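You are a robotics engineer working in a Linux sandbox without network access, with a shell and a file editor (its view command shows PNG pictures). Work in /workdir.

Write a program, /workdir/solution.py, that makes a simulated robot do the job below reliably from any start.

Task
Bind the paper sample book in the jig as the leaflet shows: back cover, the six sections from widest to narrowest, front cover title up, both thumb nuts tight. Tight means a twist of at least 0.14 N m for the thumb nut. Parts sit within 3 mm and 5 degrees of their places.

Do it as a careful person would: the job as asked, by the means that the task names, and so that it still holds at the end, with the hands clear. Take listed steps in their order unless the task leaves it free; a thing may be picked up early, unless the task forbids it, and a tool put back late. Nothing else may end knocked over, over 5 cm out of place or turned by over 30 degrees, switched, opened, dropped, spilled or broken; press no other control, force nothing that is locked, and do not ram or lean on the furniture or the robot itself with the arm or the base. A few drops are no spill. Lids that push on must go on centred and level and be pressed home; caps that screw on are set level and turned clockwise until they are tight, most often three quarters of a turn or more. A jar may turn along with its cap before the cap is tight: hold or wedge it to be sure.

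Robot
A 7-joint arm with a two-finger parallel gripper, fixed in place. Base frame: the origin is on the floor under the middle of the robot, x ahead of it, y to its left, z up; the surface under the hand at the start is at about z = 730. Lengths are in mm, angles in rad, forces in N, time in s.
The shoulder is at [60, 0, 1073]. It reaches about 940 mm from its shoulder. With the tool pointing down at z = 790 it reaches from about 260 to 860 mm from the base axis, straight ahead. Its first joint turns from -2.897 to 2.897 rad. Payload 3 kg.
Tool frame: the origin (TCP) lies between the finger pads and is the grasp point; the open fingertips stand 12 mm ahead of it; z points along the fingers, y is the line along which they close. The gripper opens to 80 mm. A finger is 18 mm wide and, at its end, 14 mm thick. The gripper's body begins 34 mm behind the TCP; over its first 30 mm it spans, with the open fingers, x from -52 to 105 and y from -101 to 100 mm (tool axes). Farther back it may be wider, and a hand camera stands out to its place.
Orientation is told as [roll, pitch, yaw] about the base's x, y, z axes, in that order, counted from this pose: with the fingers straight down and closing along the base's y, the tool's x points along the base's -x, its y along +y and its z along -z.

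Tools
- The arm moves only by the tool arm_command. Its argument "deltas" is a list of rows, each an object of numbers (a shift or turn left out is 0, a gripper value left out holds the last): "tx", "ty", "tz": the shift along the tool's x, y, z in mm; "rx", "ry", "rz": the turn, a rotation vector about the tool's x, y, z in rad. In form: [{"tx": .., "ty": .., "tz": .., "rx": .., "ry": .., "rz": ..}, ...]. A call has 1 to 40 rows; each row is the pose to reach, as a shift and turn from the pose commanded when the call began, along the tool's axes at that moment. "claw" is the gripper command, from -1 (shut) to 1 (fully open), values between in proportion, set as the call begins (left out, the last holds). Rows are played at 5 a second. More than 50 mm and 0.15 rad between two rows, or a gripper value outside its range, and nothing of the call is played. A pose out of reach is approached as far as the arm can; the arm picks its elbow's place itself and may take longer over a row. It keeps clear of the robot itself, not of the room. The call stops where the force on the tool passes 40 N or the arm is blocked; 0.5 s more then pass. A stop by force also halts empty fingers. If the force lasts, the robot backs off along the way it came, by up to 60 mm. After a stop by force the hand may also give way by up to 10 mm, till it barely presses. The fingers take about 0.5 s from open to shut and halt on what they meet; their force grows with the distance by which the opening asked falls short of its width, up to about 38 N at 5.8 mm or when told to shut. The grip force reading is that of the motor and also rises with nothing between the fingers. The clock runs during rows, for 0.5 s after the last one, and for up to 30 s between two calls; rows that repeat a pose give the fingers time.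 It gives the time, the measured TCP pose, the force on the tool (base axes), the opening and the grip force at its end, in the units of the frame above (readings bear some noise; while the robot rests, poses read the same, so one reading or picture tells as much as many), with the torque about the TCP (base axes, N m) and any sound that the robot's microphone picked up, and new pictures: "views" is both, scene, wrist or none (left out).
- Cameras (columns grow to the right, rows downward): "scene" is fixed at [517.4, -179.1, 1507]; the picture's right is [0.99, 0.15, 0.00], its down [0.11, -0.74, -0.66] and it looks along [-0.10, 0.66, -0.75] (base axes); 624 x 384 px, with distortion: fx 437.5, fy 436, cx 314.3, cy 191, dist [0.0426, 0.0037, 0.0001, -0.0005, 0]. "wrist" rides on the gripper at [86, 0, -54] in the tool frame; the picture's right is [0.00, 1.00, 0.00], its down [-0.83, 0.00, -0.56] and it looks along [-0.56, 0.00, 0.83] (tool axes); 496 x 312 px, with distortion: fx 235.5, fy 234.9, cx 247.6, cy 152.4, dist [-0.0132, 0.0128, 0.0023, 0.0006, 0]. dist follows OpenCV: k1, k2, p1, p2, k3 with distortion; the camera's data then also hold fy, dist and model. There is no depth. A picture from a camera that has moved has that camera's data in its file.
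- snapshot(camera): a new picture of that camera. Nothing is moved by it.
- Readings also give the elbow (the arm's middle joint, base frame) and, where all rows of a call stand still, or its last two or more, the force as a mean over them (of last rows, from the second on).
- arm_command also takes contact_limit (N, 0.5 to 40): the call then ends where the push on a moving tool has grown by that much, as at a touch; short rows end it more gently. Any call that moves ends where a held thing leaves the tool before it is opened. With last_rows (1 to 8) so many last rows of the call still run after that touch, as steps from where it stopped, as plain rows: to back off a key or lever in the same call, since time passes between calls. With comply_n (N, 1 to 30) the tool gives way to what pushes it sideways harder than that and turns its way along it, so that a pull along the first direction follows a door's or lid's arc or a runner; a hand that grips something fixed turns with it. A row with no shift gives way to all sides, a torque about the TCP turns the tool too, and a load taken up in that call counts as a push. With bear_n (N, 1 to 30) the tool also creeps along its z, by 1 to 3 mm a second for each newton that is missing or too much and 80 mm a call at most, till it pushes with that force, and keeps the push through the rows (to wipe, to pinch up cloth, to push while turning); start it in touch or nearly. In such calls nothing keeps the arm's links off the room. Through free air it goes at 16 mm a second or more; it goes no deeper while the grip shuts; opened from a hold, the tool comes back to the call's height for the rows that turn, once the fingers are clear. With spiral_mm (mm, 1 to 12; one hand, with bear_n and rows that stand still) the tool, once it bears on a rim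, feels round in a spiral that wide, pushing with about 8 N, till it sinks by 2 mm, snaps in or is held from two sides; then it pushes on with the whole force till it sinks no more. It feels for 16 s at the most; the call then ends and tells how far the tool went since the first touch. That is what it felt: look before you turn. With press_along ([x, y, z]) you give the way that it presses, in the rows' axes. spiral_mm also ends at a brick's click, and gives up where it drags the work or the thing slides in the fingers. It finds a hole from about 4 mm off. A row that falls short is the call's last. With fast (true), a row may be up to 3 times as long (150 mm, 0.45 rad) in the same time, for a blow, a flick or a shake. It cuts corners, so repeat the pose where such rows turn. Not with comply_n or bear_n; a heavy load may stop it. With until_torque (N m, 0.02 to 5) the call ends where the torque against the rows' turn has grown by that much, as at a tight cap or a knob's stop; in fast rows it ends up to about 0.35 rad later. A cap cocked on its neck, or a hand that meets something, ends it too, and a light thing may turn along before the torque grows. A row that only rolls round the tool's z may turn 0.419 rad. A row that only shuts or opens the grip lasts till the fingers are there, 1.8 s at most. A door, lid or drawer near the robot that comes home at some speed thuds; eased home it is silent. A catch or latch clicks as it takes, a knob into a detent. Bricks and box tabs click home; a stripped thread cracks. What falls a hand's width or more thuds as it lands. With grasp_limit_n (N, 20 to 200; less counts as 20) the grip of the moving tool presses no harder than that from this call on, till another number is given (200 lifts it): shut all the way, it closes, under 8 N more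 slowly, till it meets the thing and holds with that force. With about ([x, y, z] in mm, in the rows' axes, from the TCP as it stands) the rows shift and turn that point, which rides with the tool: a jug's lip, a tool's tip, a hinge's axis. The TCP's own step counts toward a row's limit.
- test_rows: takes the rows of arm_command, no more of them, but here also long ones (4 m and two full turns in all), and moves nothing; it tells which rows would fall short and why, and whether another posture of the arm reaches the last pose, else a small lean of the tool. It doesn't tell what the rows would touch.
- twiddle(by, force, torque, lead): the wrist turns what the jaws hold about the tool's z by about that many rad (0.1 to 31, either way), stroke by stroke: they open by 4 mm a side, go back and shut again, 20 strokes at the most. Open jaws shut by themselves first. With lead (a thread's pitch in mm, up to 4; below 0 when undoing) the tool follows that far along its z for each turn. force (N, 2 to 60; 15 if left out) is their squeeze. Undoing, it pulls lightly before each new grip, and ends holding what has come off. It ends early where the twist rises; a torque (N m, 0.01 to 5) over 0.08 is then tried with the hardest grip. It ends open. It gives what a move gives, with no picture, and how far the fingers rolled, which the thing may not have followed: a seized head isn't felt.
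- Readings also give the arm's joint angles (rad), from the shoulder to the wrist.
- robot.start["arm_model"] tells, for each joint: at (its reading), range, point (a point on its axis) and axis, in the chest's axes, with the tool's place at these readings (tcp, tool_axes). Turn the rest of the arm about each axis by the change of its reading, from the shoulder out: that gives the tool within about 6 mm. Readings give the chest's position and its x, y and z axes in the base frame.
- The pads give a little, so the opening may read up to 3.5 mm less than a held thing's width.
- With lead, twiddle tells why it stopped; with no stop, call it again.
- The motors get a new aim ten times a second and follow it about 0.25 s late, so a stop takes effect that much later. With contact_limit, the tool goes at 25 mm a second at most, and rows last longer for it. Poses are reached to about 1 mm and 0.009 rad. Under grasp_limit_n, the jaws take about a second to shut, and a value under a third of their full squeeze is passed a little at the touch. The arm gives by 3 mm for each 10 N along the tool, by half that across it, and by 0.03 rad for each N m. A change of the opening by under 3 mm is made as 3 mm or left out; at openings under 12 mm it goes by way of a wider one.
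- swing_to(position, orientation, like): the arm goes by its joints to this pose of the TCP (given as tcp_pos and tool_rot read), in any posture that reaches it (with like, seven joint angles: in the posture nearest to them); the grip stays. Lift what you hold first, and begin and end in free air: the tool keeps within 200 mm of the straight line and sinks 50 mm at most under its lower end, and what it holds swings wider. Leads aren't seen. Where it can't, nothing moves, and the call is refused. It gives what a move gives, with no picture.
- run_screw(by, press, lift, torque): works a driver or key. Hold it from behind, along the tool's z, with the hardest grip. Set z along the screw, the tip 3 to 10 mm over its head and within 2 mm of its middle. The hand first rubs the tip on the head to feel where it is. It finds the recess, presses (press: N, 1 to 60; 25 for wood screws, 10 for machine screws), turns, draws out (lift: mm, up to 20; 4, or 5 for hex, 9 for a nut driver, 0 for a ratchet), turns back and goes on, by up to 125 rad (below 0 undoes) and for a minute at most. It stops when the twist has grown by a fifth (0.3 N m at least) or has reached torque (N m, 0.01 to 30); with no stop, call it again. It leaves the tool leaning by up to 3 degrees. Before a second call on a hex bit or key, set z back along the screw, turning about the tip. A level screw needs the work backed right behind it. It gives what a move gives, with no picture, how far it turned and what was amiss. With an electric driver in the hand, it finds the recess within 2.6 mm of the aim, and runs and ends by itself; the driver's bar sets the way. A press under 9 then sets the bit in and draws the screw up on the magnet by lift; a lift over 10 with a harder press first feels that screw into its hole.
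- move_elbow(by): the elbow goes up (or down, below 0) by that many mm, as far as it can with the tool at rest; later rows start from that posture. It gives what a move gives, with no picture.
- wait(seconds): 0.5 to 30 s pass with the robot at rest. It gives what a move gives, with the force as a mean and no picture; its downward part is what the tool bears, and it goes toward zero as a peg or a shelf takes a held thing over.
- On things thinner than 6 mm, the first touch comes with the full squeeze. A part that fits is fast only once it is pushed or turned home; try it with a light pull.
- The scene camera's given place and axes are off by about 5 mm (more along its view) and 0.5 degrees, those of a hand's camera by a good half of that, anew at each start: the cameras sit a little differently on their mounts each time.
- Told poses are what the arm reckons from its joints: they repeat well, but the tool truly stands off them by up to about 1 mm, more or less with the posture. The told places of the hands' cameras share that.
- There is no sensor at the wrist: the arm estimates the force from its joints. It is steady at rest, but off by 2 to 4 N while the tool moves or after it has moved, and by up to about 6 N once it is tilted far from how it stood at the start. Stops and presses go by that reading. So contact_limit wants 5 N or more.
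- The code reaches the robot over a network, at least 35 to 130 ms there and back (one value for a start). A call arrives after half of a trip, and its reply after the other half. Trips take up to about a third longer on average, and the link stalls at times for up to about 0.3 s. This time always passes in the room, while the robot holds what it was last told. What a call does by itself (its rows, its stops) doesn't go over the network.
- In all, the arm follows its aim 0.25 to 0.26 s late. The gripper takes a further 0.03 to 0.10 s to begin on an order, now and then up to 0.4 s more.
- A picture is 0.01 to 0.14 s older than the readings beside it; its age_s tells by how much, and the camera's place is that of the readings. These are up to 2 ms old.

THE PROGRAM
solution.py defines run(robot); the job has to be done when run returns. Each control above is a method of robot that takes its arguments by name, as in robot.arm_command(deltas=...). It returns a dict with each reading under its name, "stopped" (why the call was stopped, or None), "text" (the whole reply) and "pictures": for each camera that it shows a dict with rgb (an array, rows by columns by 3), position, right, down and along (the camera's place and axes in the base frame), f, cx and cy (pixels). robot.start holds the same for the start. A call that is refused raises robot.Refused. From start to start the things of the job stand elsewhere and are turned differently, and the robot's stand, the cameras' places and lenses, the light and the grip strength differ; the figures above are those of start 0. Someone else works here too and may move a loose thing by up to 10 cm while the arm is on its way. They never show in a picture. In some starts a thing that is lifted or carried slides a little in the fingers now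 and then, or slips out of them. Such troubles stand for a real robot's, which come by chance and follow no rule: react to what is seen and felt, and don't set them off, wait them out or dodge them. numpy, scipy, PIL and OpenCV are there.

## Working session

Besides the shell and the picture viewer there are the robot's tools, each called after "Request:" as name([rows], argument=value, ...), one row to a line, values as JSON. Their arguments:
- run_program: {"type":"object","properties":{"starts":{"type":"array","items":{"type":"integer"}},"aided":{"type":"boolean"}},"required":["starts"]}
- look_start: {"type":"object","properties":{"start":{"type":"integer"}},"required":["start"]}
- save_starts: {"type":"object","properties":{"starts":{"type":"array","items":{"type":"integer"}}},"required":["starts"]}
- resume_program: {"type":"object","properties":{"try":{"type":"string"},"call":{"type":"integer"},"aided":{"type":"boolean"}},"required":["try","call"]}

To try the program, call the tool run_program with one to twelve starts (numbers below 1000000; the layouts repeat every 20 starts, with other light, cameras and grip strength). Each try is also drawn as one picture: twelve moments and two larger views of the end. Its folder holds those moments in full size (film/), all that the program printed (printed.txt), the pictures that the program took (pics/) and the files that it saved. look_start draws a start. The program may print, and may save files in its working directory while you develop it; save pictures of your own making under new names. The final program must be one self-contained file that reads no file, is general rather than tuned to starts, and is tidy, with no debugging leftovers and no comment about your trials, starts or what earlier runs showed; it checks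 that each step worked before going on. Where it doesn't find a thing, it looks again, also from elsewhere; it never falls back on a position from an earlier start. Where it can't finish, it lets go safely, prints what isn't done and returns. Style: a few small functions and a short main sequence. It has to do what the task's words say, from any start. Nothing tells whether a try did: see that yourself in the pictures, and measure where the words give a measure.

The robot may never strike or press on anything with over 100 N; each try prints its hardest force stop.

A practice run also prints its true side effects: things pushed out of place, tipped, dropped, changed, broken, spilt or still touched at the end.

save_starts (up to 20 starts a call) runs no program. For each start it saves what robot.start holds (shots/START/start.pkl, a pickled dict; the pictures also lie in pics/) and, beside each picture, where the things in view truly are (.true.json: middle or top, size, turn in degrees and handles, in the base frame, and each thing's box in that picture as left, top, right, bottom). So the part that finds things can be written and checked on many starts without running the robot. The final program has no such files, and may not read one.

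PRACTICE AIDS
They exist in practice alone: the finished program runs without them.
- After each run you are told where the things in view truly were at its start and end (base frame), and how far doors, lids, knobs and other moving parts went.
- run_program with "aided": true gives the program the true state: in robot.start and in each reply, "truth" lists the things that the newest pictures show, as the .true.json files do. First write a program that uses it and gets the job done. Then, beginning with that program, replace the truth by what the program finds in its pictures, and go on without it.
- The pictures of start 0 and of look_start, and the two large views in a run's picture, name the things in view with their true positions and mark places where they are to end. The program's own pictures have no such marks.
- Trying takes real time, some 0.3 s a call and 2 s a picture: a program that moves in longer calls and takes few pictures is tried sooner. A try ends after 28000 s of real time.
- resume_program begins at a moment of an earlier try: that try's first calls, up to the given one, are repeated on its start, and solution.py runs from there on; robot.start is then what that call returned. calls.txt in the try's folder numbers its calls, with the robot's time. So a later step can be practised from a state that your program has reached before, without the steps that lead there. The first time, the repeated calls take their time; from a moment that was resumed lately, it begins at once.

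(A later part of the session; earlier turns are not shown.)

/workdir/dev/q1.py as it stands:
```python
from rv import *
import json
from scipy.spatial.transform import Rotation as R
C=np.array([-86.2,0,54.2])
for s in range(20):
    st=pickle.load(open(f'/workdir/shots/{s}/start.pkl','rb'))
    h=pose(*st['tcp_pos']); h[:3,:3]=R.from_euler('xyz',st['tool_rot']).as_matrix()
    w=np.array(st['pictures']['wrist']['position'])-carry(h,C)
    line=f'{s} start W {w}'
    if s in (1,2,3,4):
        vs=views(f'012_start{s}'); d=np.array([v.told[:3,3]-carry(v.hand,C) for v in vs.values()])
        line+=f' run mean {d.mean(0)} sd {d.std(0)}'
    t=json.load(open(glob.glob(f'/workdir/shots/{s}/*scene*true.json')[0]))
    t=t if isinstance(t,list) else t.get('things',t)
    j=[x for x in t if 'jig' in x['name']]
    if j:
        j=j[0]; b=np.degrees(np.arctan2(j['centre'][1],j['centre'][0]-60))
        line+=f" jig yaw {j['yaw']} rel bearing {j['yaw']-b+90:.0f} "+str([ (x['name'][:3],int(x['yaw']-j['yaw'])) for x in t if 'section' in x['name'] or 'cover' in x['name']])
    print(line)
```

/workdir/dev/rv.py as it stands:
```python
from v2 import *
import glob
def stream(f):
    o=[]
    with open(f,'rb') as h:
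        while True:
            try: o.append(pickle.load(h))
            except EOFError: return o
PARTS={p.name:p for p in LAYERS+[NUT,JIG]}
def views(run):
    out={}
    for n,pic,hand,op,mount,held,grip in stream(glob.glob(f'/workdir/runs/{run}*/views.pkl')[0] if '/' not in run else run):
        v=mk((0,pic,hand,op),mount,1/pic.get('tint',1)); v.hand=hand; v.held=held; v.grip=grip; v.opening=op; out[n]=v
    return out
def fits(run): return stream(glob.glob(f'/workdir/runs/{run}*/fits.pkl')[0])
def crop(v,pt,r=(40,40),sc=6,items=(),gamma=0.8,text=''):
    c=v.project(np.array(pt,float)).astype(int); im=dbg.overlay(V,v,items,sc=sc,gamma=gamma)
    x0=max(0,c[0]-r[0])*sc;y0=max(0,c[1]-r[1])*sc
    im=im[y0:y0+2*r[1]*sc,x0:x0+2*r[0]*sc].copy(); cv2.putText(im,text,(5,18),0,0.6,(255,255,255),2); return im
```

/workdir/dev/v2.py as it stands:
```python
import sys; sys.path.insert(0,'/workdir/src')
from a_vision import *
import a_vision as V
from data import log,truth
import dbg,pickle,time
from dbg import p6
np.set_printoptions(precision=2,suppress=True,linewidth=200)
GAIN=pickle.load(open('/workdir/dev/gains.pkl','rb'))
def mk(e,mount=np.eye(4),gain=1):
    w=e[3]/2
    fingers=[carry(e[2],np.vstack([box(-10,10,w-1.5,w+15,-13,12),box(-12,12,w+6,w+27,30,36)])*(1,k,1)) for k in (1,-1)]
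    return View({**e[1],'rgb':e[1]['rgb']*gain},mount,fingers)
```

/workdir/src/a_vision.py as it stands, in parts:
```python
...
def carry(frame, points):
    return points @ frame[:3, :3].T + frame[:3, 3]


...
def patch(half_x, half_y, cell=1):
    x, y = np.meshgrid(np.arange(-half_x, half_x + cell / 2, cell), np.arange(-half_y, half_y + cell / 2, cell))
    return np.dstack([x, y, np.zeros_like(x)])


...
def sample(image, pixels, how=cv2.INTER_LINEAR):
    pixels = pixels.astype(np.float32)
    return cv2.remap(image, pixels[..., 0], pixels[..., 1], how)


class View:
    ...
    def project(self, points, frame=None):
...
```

```bash
cd /workdir/runs; sed -n '/fasten/,$p' 012_start4/trace.txt | cut -c1-330
```

```text
[449 554s 34.5m] fasten -40.0
[449 554s 34.5m] take thumb nut 0.0
[449 554s 34.5m] find thumb nut
[451 558s 34.7m]   recognise thumb nut [416.68 458.70 730.27 r-0.00 p-0.00 y0.00]
[455 565s 35.0m]   fit thumb nut [417.88 458.25 730.22 r0.00 p0.00 y-37.87] d [ 1.22  0.38 -0.05  0.    0.   -0.  ] [0.32 0.5 ]
[455 565s 35.0m]   !! in take the thumb nut can't be seen where it should be
[455 565s 35.0m] let_go
[460 570s 35.3m]   fit jig [315.63 572.22 744.04 r-0.00 p0.01 y-45.03] d [-0.69 -0.33  0.04 -0.    0.01 -0.01] [0.88]
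[460 570s 35.3m]   fit thumb nut [301.60 614.79 788.37 r0.00 p-0.00 y-44.95] d [-0.03 -0.07  0.37  0.   -0.   -0.  ] [0.17 0.25]
[460 570s 35.3m] take thumb nut 1.0
[460 570s 35.3m] find thumb nut
[462 574s 35.5m]   recognise thumb nut [416.52 459.03 730.28 r-0.00 p0.00 y0.00]
[467 582s 35.9m]   fit thumb nut [415.57 458.23 730.34 r0.00 p-0.00 y22.16] d [-1.17 -0.38  0.06  0.   -0.   -0.  ] [0.21 0.79]
[467 582s 35.9m]   !! in take the thumb nut can't be seen where it should be
[467 582s 35.9m] let_go
[472 589s 36.2m]   fit jig [316.20 571.77 744.08 r-0.00 p-0.01 y-45.00] d [ 0.72  0.08  0.08 -0.   -0.01  0.03] [0.88]
[472 589s 36.2m]   fit thumb nut [302.16 614.34 788.25 r0.00 p-0.00 y-44.92] d [-0.02 -0.05  0.25  0.   -0.   -0.  ] [0.2  0.21]
[472 589s 36.2m] take thumb nut 2.1
[472 589s 36.2m] find thumb nut
[474 592s 36.4m]   recognise thumb nut [412.02 453.39 739.21 r-0.00 p-0.00 y0.00]
[478 597s 36.6m]   fit thumb nut [411.71 453.74 739.18 r0.00 p-0.01 y82.17] d [ 0.3   0.36 -0.03  0.   -0.01 -0.  ] [0.96 1.  ]
[480 601s 36.8m]   -> lower 14 2 left -0.6 z 753.4
[481 603s 36.9m]   -> close_on thumb nut 19.2 [0.60 0.33 -14.32 r0.29 p-0.41 y0.01]
[484 610s 37.2m] align posts
[485 610s 37.2m]     TRUE thumb nut (303.0, 614.0, 818.0) -177.0 0
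[485 610s 37.2m]   fit thumb nut [303.29 611.68 812.03 r0.08 p-0.34 y-44.97] d [ 2.16 -1.77  0.46  0.08 -0.5   0.  ] [0.79 1.  ]
[485 610s 37.2m]   fit posts [303.51 612.86 744.06 r0.00 p0.00 y-44.92] d [ 1.98 -0.15  0.06  0.    0.   -0.  ] [1.]
[488 612s 37.3m]     TRUE thumb nut (303.0, 615.0, 806.0) -177.0 1
[488 612s 37.3m]   fit thumb nut [303.30 613.06 799.93 r-0.15 p0.21 y-45.02] d [-0.   -0.09 -0.08  0.    0.09 -0.  ] [0.8 1. ]
[488 612s 37.3m]   fit posts [303.59 612.58 744.01 r0.00 p0.00 y-44.92] d [ 0.25 -0.15  0.01  0.    0.   -0.  ] [0.83]
[495 617s 37.8m]     TRUE thumb nut (200.0, 669.0, 745.0) -43.0 0
[495 617s 37.8m]   fit thumb nut [303.26 612.85 799.94 r-0.05 p-0.15 y-44.96] d [ 0.01  0.    0.21 -0.01 -0.25 -0.  ] [0.79 1.  ]
[495 617s 37.8m]   fit posts [304.06 612.14 744.02 r-0.00 p0.00 y-44.92] d [ 0.64  0.02  0.02 -0.    0.   -0.  ] [0.83]
[497 618s 37.9m]   fit thumb nut [304.13 612.14 800.09 r-0.05 p-0.08 y-45.08] d [-0.14 -0.02 -0.36  0.    0.07 -0.  ] [0.8 1. ]
[497 618s 37.9m]   fit posts [303.90 612.57 743.99 r-0.00 p-0.00 y-44.92] d [-0.42  0.19 -0.01 -0.   -0.   -0.  ] [1.]
[499 619s 38.0m]   fit thumb nut [304.31 612.56 799.72 r-0.20 p-0.16 y-45.08] d [ 0.5   0.31 -0.08 -0.04  0.04 -0.  ] [0.79 1.  ]
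[499 619s 38.0m]   fit posts [303.97 612.55 744.01 r-0.00 p0.00 y-44.92] d [ 0.06  0.04  0.01 -0.    0.   -0.  ] [0.83]
[499 619s 38.0m]   -> align posts grip [3.13 -1.23 -14.15 r0.32 p-0.96 y0.01]
[500 624s 38.8m] STOP arm_command stopped in row 20: the force on the tool changed by as much as was asked; the commanded pose now lies on the r [303.2, 616.1, 808.3] [0.7, -0.3, 1.4] 19.2
[501 627s 39.3m] STOP arm_command stopped in row 9: the force on the tool changed by as much as was asked; the commanded pose now lies on the ro [303.3, 616.1, 808.3] [0.8, -0.2, 1.3] 19.2
[501 627s 39.3m]   -> lower 10 0.5 left 4.4 z 808.3
[502 672s 45.5m] EXTRA twiddle {'fingers rolled': 12.008, 'strokes': 5}
[502 672s 45.5m] TEXT time: 672.5 | tcp_pos: [303.1, 614.5, 807.0] | tool_rot: [0.011, 0.011, -0.23] | force: [-0.4, -0.8, -0.8] | mean force: [-0.58, -0.54, -1.0] | wrist_torque: [0.1, -0.13, 0.09] | gripper_width: 31.0 | grip_force: 0.1 | joint angles: [1.143, 0.7, 0.054, 1.768, -0.037, 0.665, 1.442] | elbow: [166.8, 244.0, 12
[505 720s 52.3m] EXTRA twiddle {'fingers rolled': 12.008, 'strokes': 5}
[505 720s 52.3m] TEXT time: 720.0 | tcp_pos: [304.2, 614.7, 805.0] | tool_rot: [0.0, 0.011, 0.328] | force: [0.5, 0.2, 0.3] | mean force: [0.3, 0.44, 0.53] | wrist_torque: [-0.01, -0.07, -0.01] | gripper_width: 29.8 | grip_force: 0.1 | joint angles: [1.171, 0.71, 0.021, 1.749, -0.009, 0.689, 0.866] | elbow: [162.7, 248.0, 1259.0
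[507 767s 58.8m] EXTRA twiddle {'fingers rolled': 12.008, 'strokes': 5}
[507 767s 58.8m] TEXT time: 767.3 | tcp_pos: [304.5, 614.5, 804.1] | tool_rot: [-0.005, 0.004, 0.892] | force: [-1.5, 0.0, -0.8] | mean force: [-1.55, 0.02, -0.84] | wrist_torque: [-0.12, -0.23, -0.07] | gripper_width: 29.8 | grip_force: 0.0 | joint angles: [1.063, 0.717, 0.141, 1.749, -0.152, 0.689, 0.396] | elbow: [180.9, 240.
[509 794s 63.1m] STOP twiddle the twist at the wrist rose to the torque asked for [304.0, 613.7, 803.3] [-0.4, 0.5, -0.1] 30.5
[509 794s 63.1m] EXTRA twiddle {'fingers rolled': 2.827, 'strokes': 4}
[509 794s 63.1m] TEXT time: 793.7 | tcp_pos: [304.0, 613.7, 803.3] | tool_rot: [0.0, -0.004, 1.103] | force: [-0.4, 0.5, -0.1] | mean force: [-0.4, 0.52, -0.09] | wrist_torque: [-0.1, -0.05, -0.04] | gripper_width: 30.5 | grip_force: 0.1 | joint angles: [0.99, 0.724, 0.22, 1.758, -0.23, 0.682, 0.232] | elbow: [193.0, 235.0, 1256
[513 799s 63.3m]     TRUE thumb nut (305.0, 615.0, 794.0) 173.0 0
[513 799s 63.3m]   fit jig [316.62 571.84 744.10 r-0.00 p-0.01 y-45.03] d [ 0.25  0.35  0.1  -0.   -0.01 -0.02] [0.94]
[513 799s 63.3m]   fit thumb nut [303.04 614.80 787.79 r-0.00 p0.00 y-44.95] d [ 0.02  0.52 -0.21 -0.    0.    0.  ] [0.83 1.  ]
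[513 799s 63.3m] fasten 40.0
[513 799s 63.3m] take thumb nut 0.0
[513 799s 63.3m] find thumb nut
[515 802s 63.5m]   recognise thumb nut False
[517 804s 63.7m]   recognise thumb nut [199.02 668.44 739.27 r-0.00 p0.00 y-0.01]
[521 812s 64.1m]   fit thumb nut [198.38 668.25 739.24 r-0.00 p0.01 y-11.75] d [-0.59 -0.31 -0.03 -0.    0.01  0.  ] [0.86 1.  ]
[523 815s 64.3m]   -> lower 14 2 left -0.5 z 753.2
[524 817s 64.4m]   -> close_on thumb nut 18.6 [-0.13 0.61 -13.86 r0.11 p-0.05 y-179.68]
[527 821s 64.8m] align posts
[528 821s 64.8m]     TRUE thumb nut (362.0, 558.0, 818.0) -79.0 0
[528 821s 64.8m]   fit thumb nut [358.76 558.66 811.49 r0.14 p0.92 y-44.58] d [-1.27 -0.71 -0.64  0.02  0.97  0.  ] [1. 1.]
[528 821s 64.8m]   fit posts [359.28 558.12 744.01 r-0.00 p-0.00 y-44.94] d [-0.14  0.13  0.01 -0.   -0.    0.  ] [1.]
[532 824s 65.2m]     TRUE thumb nut (363.0, 557.0, 807.0) -79.0 2
[532 824s 65.2m]   fit thumb nut [359.77 558.19 800.75 r-0.13 p-0.51 y-45.10] d [-0.09  0.5   0.08 -0.03 -0.   -0.  ] [0.86 1.  ]
[532 824s 65.2m]   fit posts [359.25 558.63 744.01 r-0.00 p-0.00 y-44.95] d [-0.39  0.34  0.01 -0.   -0.   -0.  ] [0.83]
[537 828s 65.5m]   fit thumb nut [358.75 558.37 800.33 r-0.02 p-0.15 y-44.75] d [ 0.01 -0.38 -0.13  0.05  0.02 -0.  ] [0.93 1.  ]
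[537 828s 65.5m]   fit posts [359.12 558.16 743.99 r0.00 p0.00 y-44.94] d [ 0.25 -0.43 -0.01  0.    0.    0.  ] [0.83]
[537 828s 65.5m]   -> align posts grip [1.21 1.21 -14.55 r0.16 p0.94 y-179.68]
[538 832s 66.3m] STOP arm_command stopped in row 20: the force on the tool changed by as much as was asked; the commanded pose now lies on the r [360.1, 559.1, 808.2] [-1.0, 0.6, 1.0] 18.6
[539 834s 66.8m] STOP arm_command stopped in row 7: the force on the tool changed by as much as was asked; the commanded pose now lies on the ro [360.2, 559.2, 808.2] [-1.1, 1.0, 2.6] 18.6
[539 834s 66.8m]   -> lower 10 0.5 left 3.3 z 808.2
[540 873s 72.4m] EXTRA twiddle {'fingers rolled': 12.008, 'strokes': 5}
[540 873s 72.4m] TEXT time: 873.0 | tcp_pos: [361.3, 558.1, 806.3] | tool_rot: [-0.021, -0.009, -0.232] | force: [0.4, 2.4, 1.3] | mean force: [0.3, 2.32, 1.31] | wrist_torque: [-0.37, 0.01, -0.11] | gripper_width: 29.8 | grip_force: 0.1 | joint angles: [1.108, 0.648, -0.031, 1.862, 0.007, 0.651, 1.309] | elbow: [177.0, 227.9, 1
[542 921s 76.7m] EXTRA twiddle {'fingers rolled': 12.008, 'strokes': 5}
[542 921s 76.7m] TEXT time: 920.6 | tcp_pos: [360.5, 557.8, 806.1] | tool_rot: [-0.002, -0.009, 0.319] | force: [0.6, 1.3, 0.3] | mean force: [0.5, 1.34, 0.28] | wrist_torque: [-0.18, 0.07, 0.01] | gripper_width: 29.8 | grip_force: 0.0 | joint angles: [0.963, 0.642, 0.117, 1.883, -0.134, 0.618, 0.846] | elbow: [198.0, 215.0, 127
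[547 971s 80.9m] EXTRA twiddle {'fingers rolled': 12.008, 'strokes': 6}
[547 971s 80.9m] TEXT time: 970.9 | tcp_pos: [360.4, 557.9, 805.3] | tool_rot: [0.0, 0.009, 0.878] | force: [0.0, 1.3, -0.1] | mean force: [-0.01, 1.07, -0.06] | wrist_torque: [-0.15, -0.01, 0.08] | gripper_width: 29.8 | grip_force: 0.0 | joint angles: [0.997, 0.646, 0.084, 1.871, -0.082, 0.637, 0.251] | elbow: [193.1, 218.9, 12
[549 1008s 84.6m] STOP twiddle the twist at the wrist rose to the torque asked for [360.2, 558.2, 804.9] [0.6, 1.4, -0.3] 30.6
[549 1008s 84.6m] EXTRA twiddle {'fingers rolled': 6.388, 'strokes': 5}
[549 1008s 84.6m] TEXT time: 1008.3 | tcp_pos: [360.2, 558.2, 804.9] | tool_rot: [-0.002, -0.002, 0.694] | force: [0.6, 1.4, -0.3] | mean force: [0.59, 1.42, -0.28] | wrist_torque: [-0.13, 0.06, -0.07] | gripper_width: 30.6 | grip_force: 0.0 | joint angles: [0.984, 0.646, 0.096, 1.878, -0.101, 0.621, 0.449] | elbow: [195.1, 217.
[553 1014s 84.8m]     TRUE thumb nut (360.0, 559.0, 794.0) -98.0 0
[553 1014s 84.8m]     TRUE thumb nut (304.0, 615.0, 794.0) 173.0 0
[553 1014s 84.8m]   fit jig [316.03 571.73 744.03 r-0.00 p0.01 y-45.03] d [-0.34 -0.5   0.03 -0.    0.01 -0.  ] [0.93]
[553 1014s 84.8m]   fit thumb nut [359.09 557.88 787.52 r-0.00 p0.00 y-44.95] d [ 0.24  0.33 -0.48 -0.    0.    0.  ] [0.82 0.96]
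```

```bash
cd /workdir/dev; ls /workdir/shots/0 /workdir/shots/0/*; sed -i "s#/workdir/shots/{s}/\*scene\*true.json#/workdir/shots/{s}/**/*scene*true.json#; s#true.json')\[0\]#true.json',recursive=True)[0]#" q1.py; python3 q1.py
```

```text
/workdir/shots/0/start.pkl

/workdir/shots/0:
pics
start.pkl

/workdir/shots/0/pics:
000_scene.json
000_scene.png
000_scene.true.json
000_wrist.json
000_wrist.png
000_wrist.true.json
0 start W [-1.1  1.2  0.2] jig yaw 128.0 rel bearing 162 [('bac', -173), ('blu', -167), ('gre', -173), ('yel', -173), ('ora', -167), ('pin', -167), ('red', -173), ('fro', -167)]
1 start W [-1.1   0.29 -0.1 ] run mean [-1.14  0.11 -0.12] sd [0.24 0.23 0.23] jig yaw 50.0 rel bearing 81 [('bac', -102), ('blu', -100), ('gre', -102), ('yel', -102), ('ora', -100), ('pin', -100), ('red', -102), ('fro', -100)]
2 start W [ 1.5  0.4 -0.4] run mean [ 1.55  0.58 -0.2 ] sd [0.18 0.19 0.21] jig yaw -45.0 rel bearing -6 [('bac', -9), ('blu', -5), ('gre', -9), ('yel', -9), ('ora', -5), ('pin', -5), ('red', -9), ('fro', -5)]
3 start W [-0.2 -1.4 -0.2] run mean [-0.09 -1.25 -0.13] sd [0.22 0.19 0.17] jig yaw 50.0 rel bearing 91 [('bac', -87), ('blu', -93), ('gre', -87), ('yel', -87), ('ora', -93), ('pin', -93), ('red', -87), ('fro', -93)]
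4 start W [-1.  -0.5 -0.2] run mean [-0.94 -0.83 -0.12] sd [0.19 0.19 0.19] jig yaw -45.0 rel bearing -21 [('bac', 2), ('blu', -5), ('gre', 2), ('yel', 2), ('ora', -5), ('pin', -5), ('red', 2), ('fro', -5)]
5 start W [-1.4  -0.41 -0.4 ] jig yaw -32.0 rel bearing 0 [('bac', -13), ('blu', -6), ('gre', -13), ('yel', -13), ('ora', -6), ('pin', -6), ('red', -13), ('fro', -6)]
6 start W [ 0.7  1.  -0.3] jig yaw 36.0 rel bearing 114 [('bac', -128), ('blu', -139), ('gre', -128), ('yel', -128), ('ora', -139), ('pin', -139), ('red', -128), ('fro', -139)]
7 start W [ 0.3 -1.6 -0.1] jig yaw -45.0 rel bearing -6 [('bac', 8), ('blu', -4), ('gre', 8), ('yel', 8), ('ora', -4), ('pin', -4), ('red', 8), ('fro', -4)]
8 start W [-0.9   1.21 -0.5 ] jig yaw -45.0 rel bearing -7 [('bac', 4), ('blu', 14), ('gre', 4), ('yel', 4), ('ora', 14), ('pin', 14), ('red', 4), ('fro', 14)]
9 start W [-0.55 -1.09 -0.19] jig yaw -45.0 rel bearing -19 [('bac', -8), ('blu', 13), ('gre', -8), ('yel', -8), ('ora', 13), ('pin', 13), ('red', -8), ('fro', 13)]
10 start W [ 0.8  -0.73 -0.1 ] jig yaw 121.0 rel bearing 249 [('bac', -257), ('blu', -265), ('gre', -257), ('yel', -257), ('ora', -265), ('pin', -265), ('red', -257), ('fro', -265)]
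11 start W [-0.79 -0.3  -0.03] jig yaw -45.0 rel bearing -15 [('bac', 9), ('blu', -9), ('gre', 9), ('yel', 9), ('ora', -9), ('pin', -9), ('red', 9), ('fro', -9)]
12 start W [ 0.79  1.14 -0.17] jig yaw -45.0 rel bearing -13 [('bac', 2), ('blu', -2), ('gre', 2), ('yel', 2), ('ora', -2), ('pin', -2), ('red', 2), ('fro', -2)]
13 start W [-1.2 -0.9 -0.3] jig yaw 38.0 rel bearing 68 [('bac', -93), ('blu', -76), ('gre', -93), ('yel', -93), ('ora', -76), ('pin', -76), ('red', -93), ('fro', -76)]
14 start W [ 0.8   0.81 -0.5 ] jig yaw 134.0 rel bearing 157 [('bac', -179), ('blu', -194), ('gre', -179), ('yel', -179), ('ora', -194), ('pin', -194), ('red', -179), ('fro', -194)]
15 start W [-1.4 -0.2 -0.3] jig yaw -164.0 rel bearing -133 [('bac', 105), ('blu', 124), ('gre', 105), ('yel', 105), ('ora', 124), ('pin', 124), ('red', 105), ('fro', 124)]
16 start W [-1.   -0.51  0.1 ] jig yaw -110.0 rel bearing -79 [('bac', 68), ('blu', 51), ('gre', 68), ('yel', 68), ('ora', 51), ('pin', 51), ('red', 68), ('fro', 51)]
17 start W [ 1.3  0.7 -0.1] jig yaw -168.0 rel bearing -133 [('bac', 124), ('blu', 105), ('gre', 124), ('yel', 124), ('ora', 105), ('pin', 105), ('red', 124), ('fro', 105)]
18 start W [-0.41 -1.47 -0.17] jig yaw -108.0 rel bearing -86 [('bac', 62), ('blu', 58), ('gre', 62), ('yel', 62), ('ora', 58), ('pin', 58), ('red', 62), ('fro', 58)]
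19 start W [-0.1  1.5 -0.1] jig yaw -121.0 rel bearing -90 [('bac', 79), ('blu', 66), ('gre', 79), ('yel', 79), ('ora', 66), ('pin', 66), ('red', 79), ('fro', 66)]
```

```bash
cd /workdir/dev; cat > q2.py <<'E'
from rv import *
ims=[]
for s in (1,2,3,4):
    vs=views(f'012_start{s}'); F=fits(f'012_start{s}')
    f=[x for x in F if x[1]=='jig'][0]; jig=f[3]
    ns=[n for n in sorted(vs)][1:5]
    v=vs[ns[2]]
    g=patch(100,62,0.25)
    im=sample(v.rgb,v.project(carry(jig,g)),cv2.INTER_CUBIC)[::-1]
    im=(np.clip(im/np.percentile(im,99),0,1)**0.8*255).astype(np.uint8)
    ims.append(im)
cv2.imwrite('/workdir/v/jigs.png',np.vstack([np.hstack(ims[:2]),np.hstack(ims[2:])])[...,::-1])
E
python3 q2.py; ls /workdir/v | head -80; cat /workdir/shots/0/pics/000_scene.true.json | head -60
```

```text
a.png
all0.png
all1.png
all_a.png
all_b.png
allw.png
b.png
bad0.png
jigs.png
s0.png
w0.png
{"time_s": 0.0, "things": [{"name": "binding jig", "centre": [402.0, 504.0, 739.0], "size": [170.0, 94.0, 19.0], "yaw": 128.0, "tilt": 0, "foot_top_z": [730.0, 749.0], "box": [276, 156, 346, 220]}, {"name": "back cover", "centre": [134.0, 593.0, 775.0], "size": [134.0, 58.0, 53.0], "yaw": -45.0, "tilt": 0, "foot_top_z": [749.0, 802.0], "box": [186, 118, 233, 165]}, {"name": "blue paper section", "centre": [597.0, 322.0, 752.0], "size": [130.0, 56.0, 6.0], "yaw": -39.0, "tilt": 0, "foot_top_z": [749.0, 755.0], "box": [358, 231, 426, 289]}, {"name": "green paper section", "centre": [300.0, 759.0, 752.0], "size": [130.0, 52.0, 6.0], "yaw": -45.0, "tilt": 0, "foot_top_z": [749.0, 755.0], "box": [266, 94, 309, 127]}, {"name": "yellow paper section", "centre": [194.0, 653.0, 752.0], "size": [130.0, 48.0, 6.0], "yaw": -45.0, "tilt": 0, "foot_top_z": [749.0, 755.0], "box": [218, 115, 260, 150]}, {"name":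 "orange paper section", "centre": [505.0, 209.0, 752.0], "size": [130.0, 44.0, 6.0], "yaw": -39.0, "tilt": 0, "foot_top_z": [749.0, 755.0], "box": [306, 273, 373, 337]}, {"name": "pink paper section", "centre": [648.0, 384.0, 752.0], "size": [130.0, 40.0, 6.0], "yaw": -39.0, "tilt": 0, "foot_top_z": [749.0, 755.0], "box": [387, 213, 448, 263]}, {"name": "red paper section", "centre": [246.0, 706.0, 752.0], "size": [130.0, 36.0, 6.0], "yaw": -45.0, "tilt": 0, "foot_top_z": [749.0, 755.0], "box": [245, 106, 282, 137]}, {"name": "front cover", "centre": [549.0, 263.0, 751.0], "size": [134.0, 32.0, 4.0], "yaw": -39.0, "tilt": 0, "foot_top_z": [749.0, 753.0], "box": [334, 254, 397, 311]}, {"name": "thumb nut", "centre": [270.0, 593.0, 745.0], "size": [20.0, 19.0, 13.0], "yaw": -45.0, "tilt": 0, "foot_top_z": [739.0, 752.0], "box": [258, 148, 267, 156]}, {"name": "thumb nut", "centre": [489.0, 341.0, 745.0], "size": [20.0, 19.0, 13.0], "yaw": -39.0, "tilt": 0, "foot_top_z": [739.0, 752.0], "box": [333, 240, 343, 250]}, {"name": "left paper board", "centre": [230.0, 661.0, 739.0], "size": [190.0, 300.0, 19.0], "yaw": -45.0, "tilt": 0, "foot_top_z": [730.0, 749.0], "box": [185, 103, 321, 183]}]}
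```

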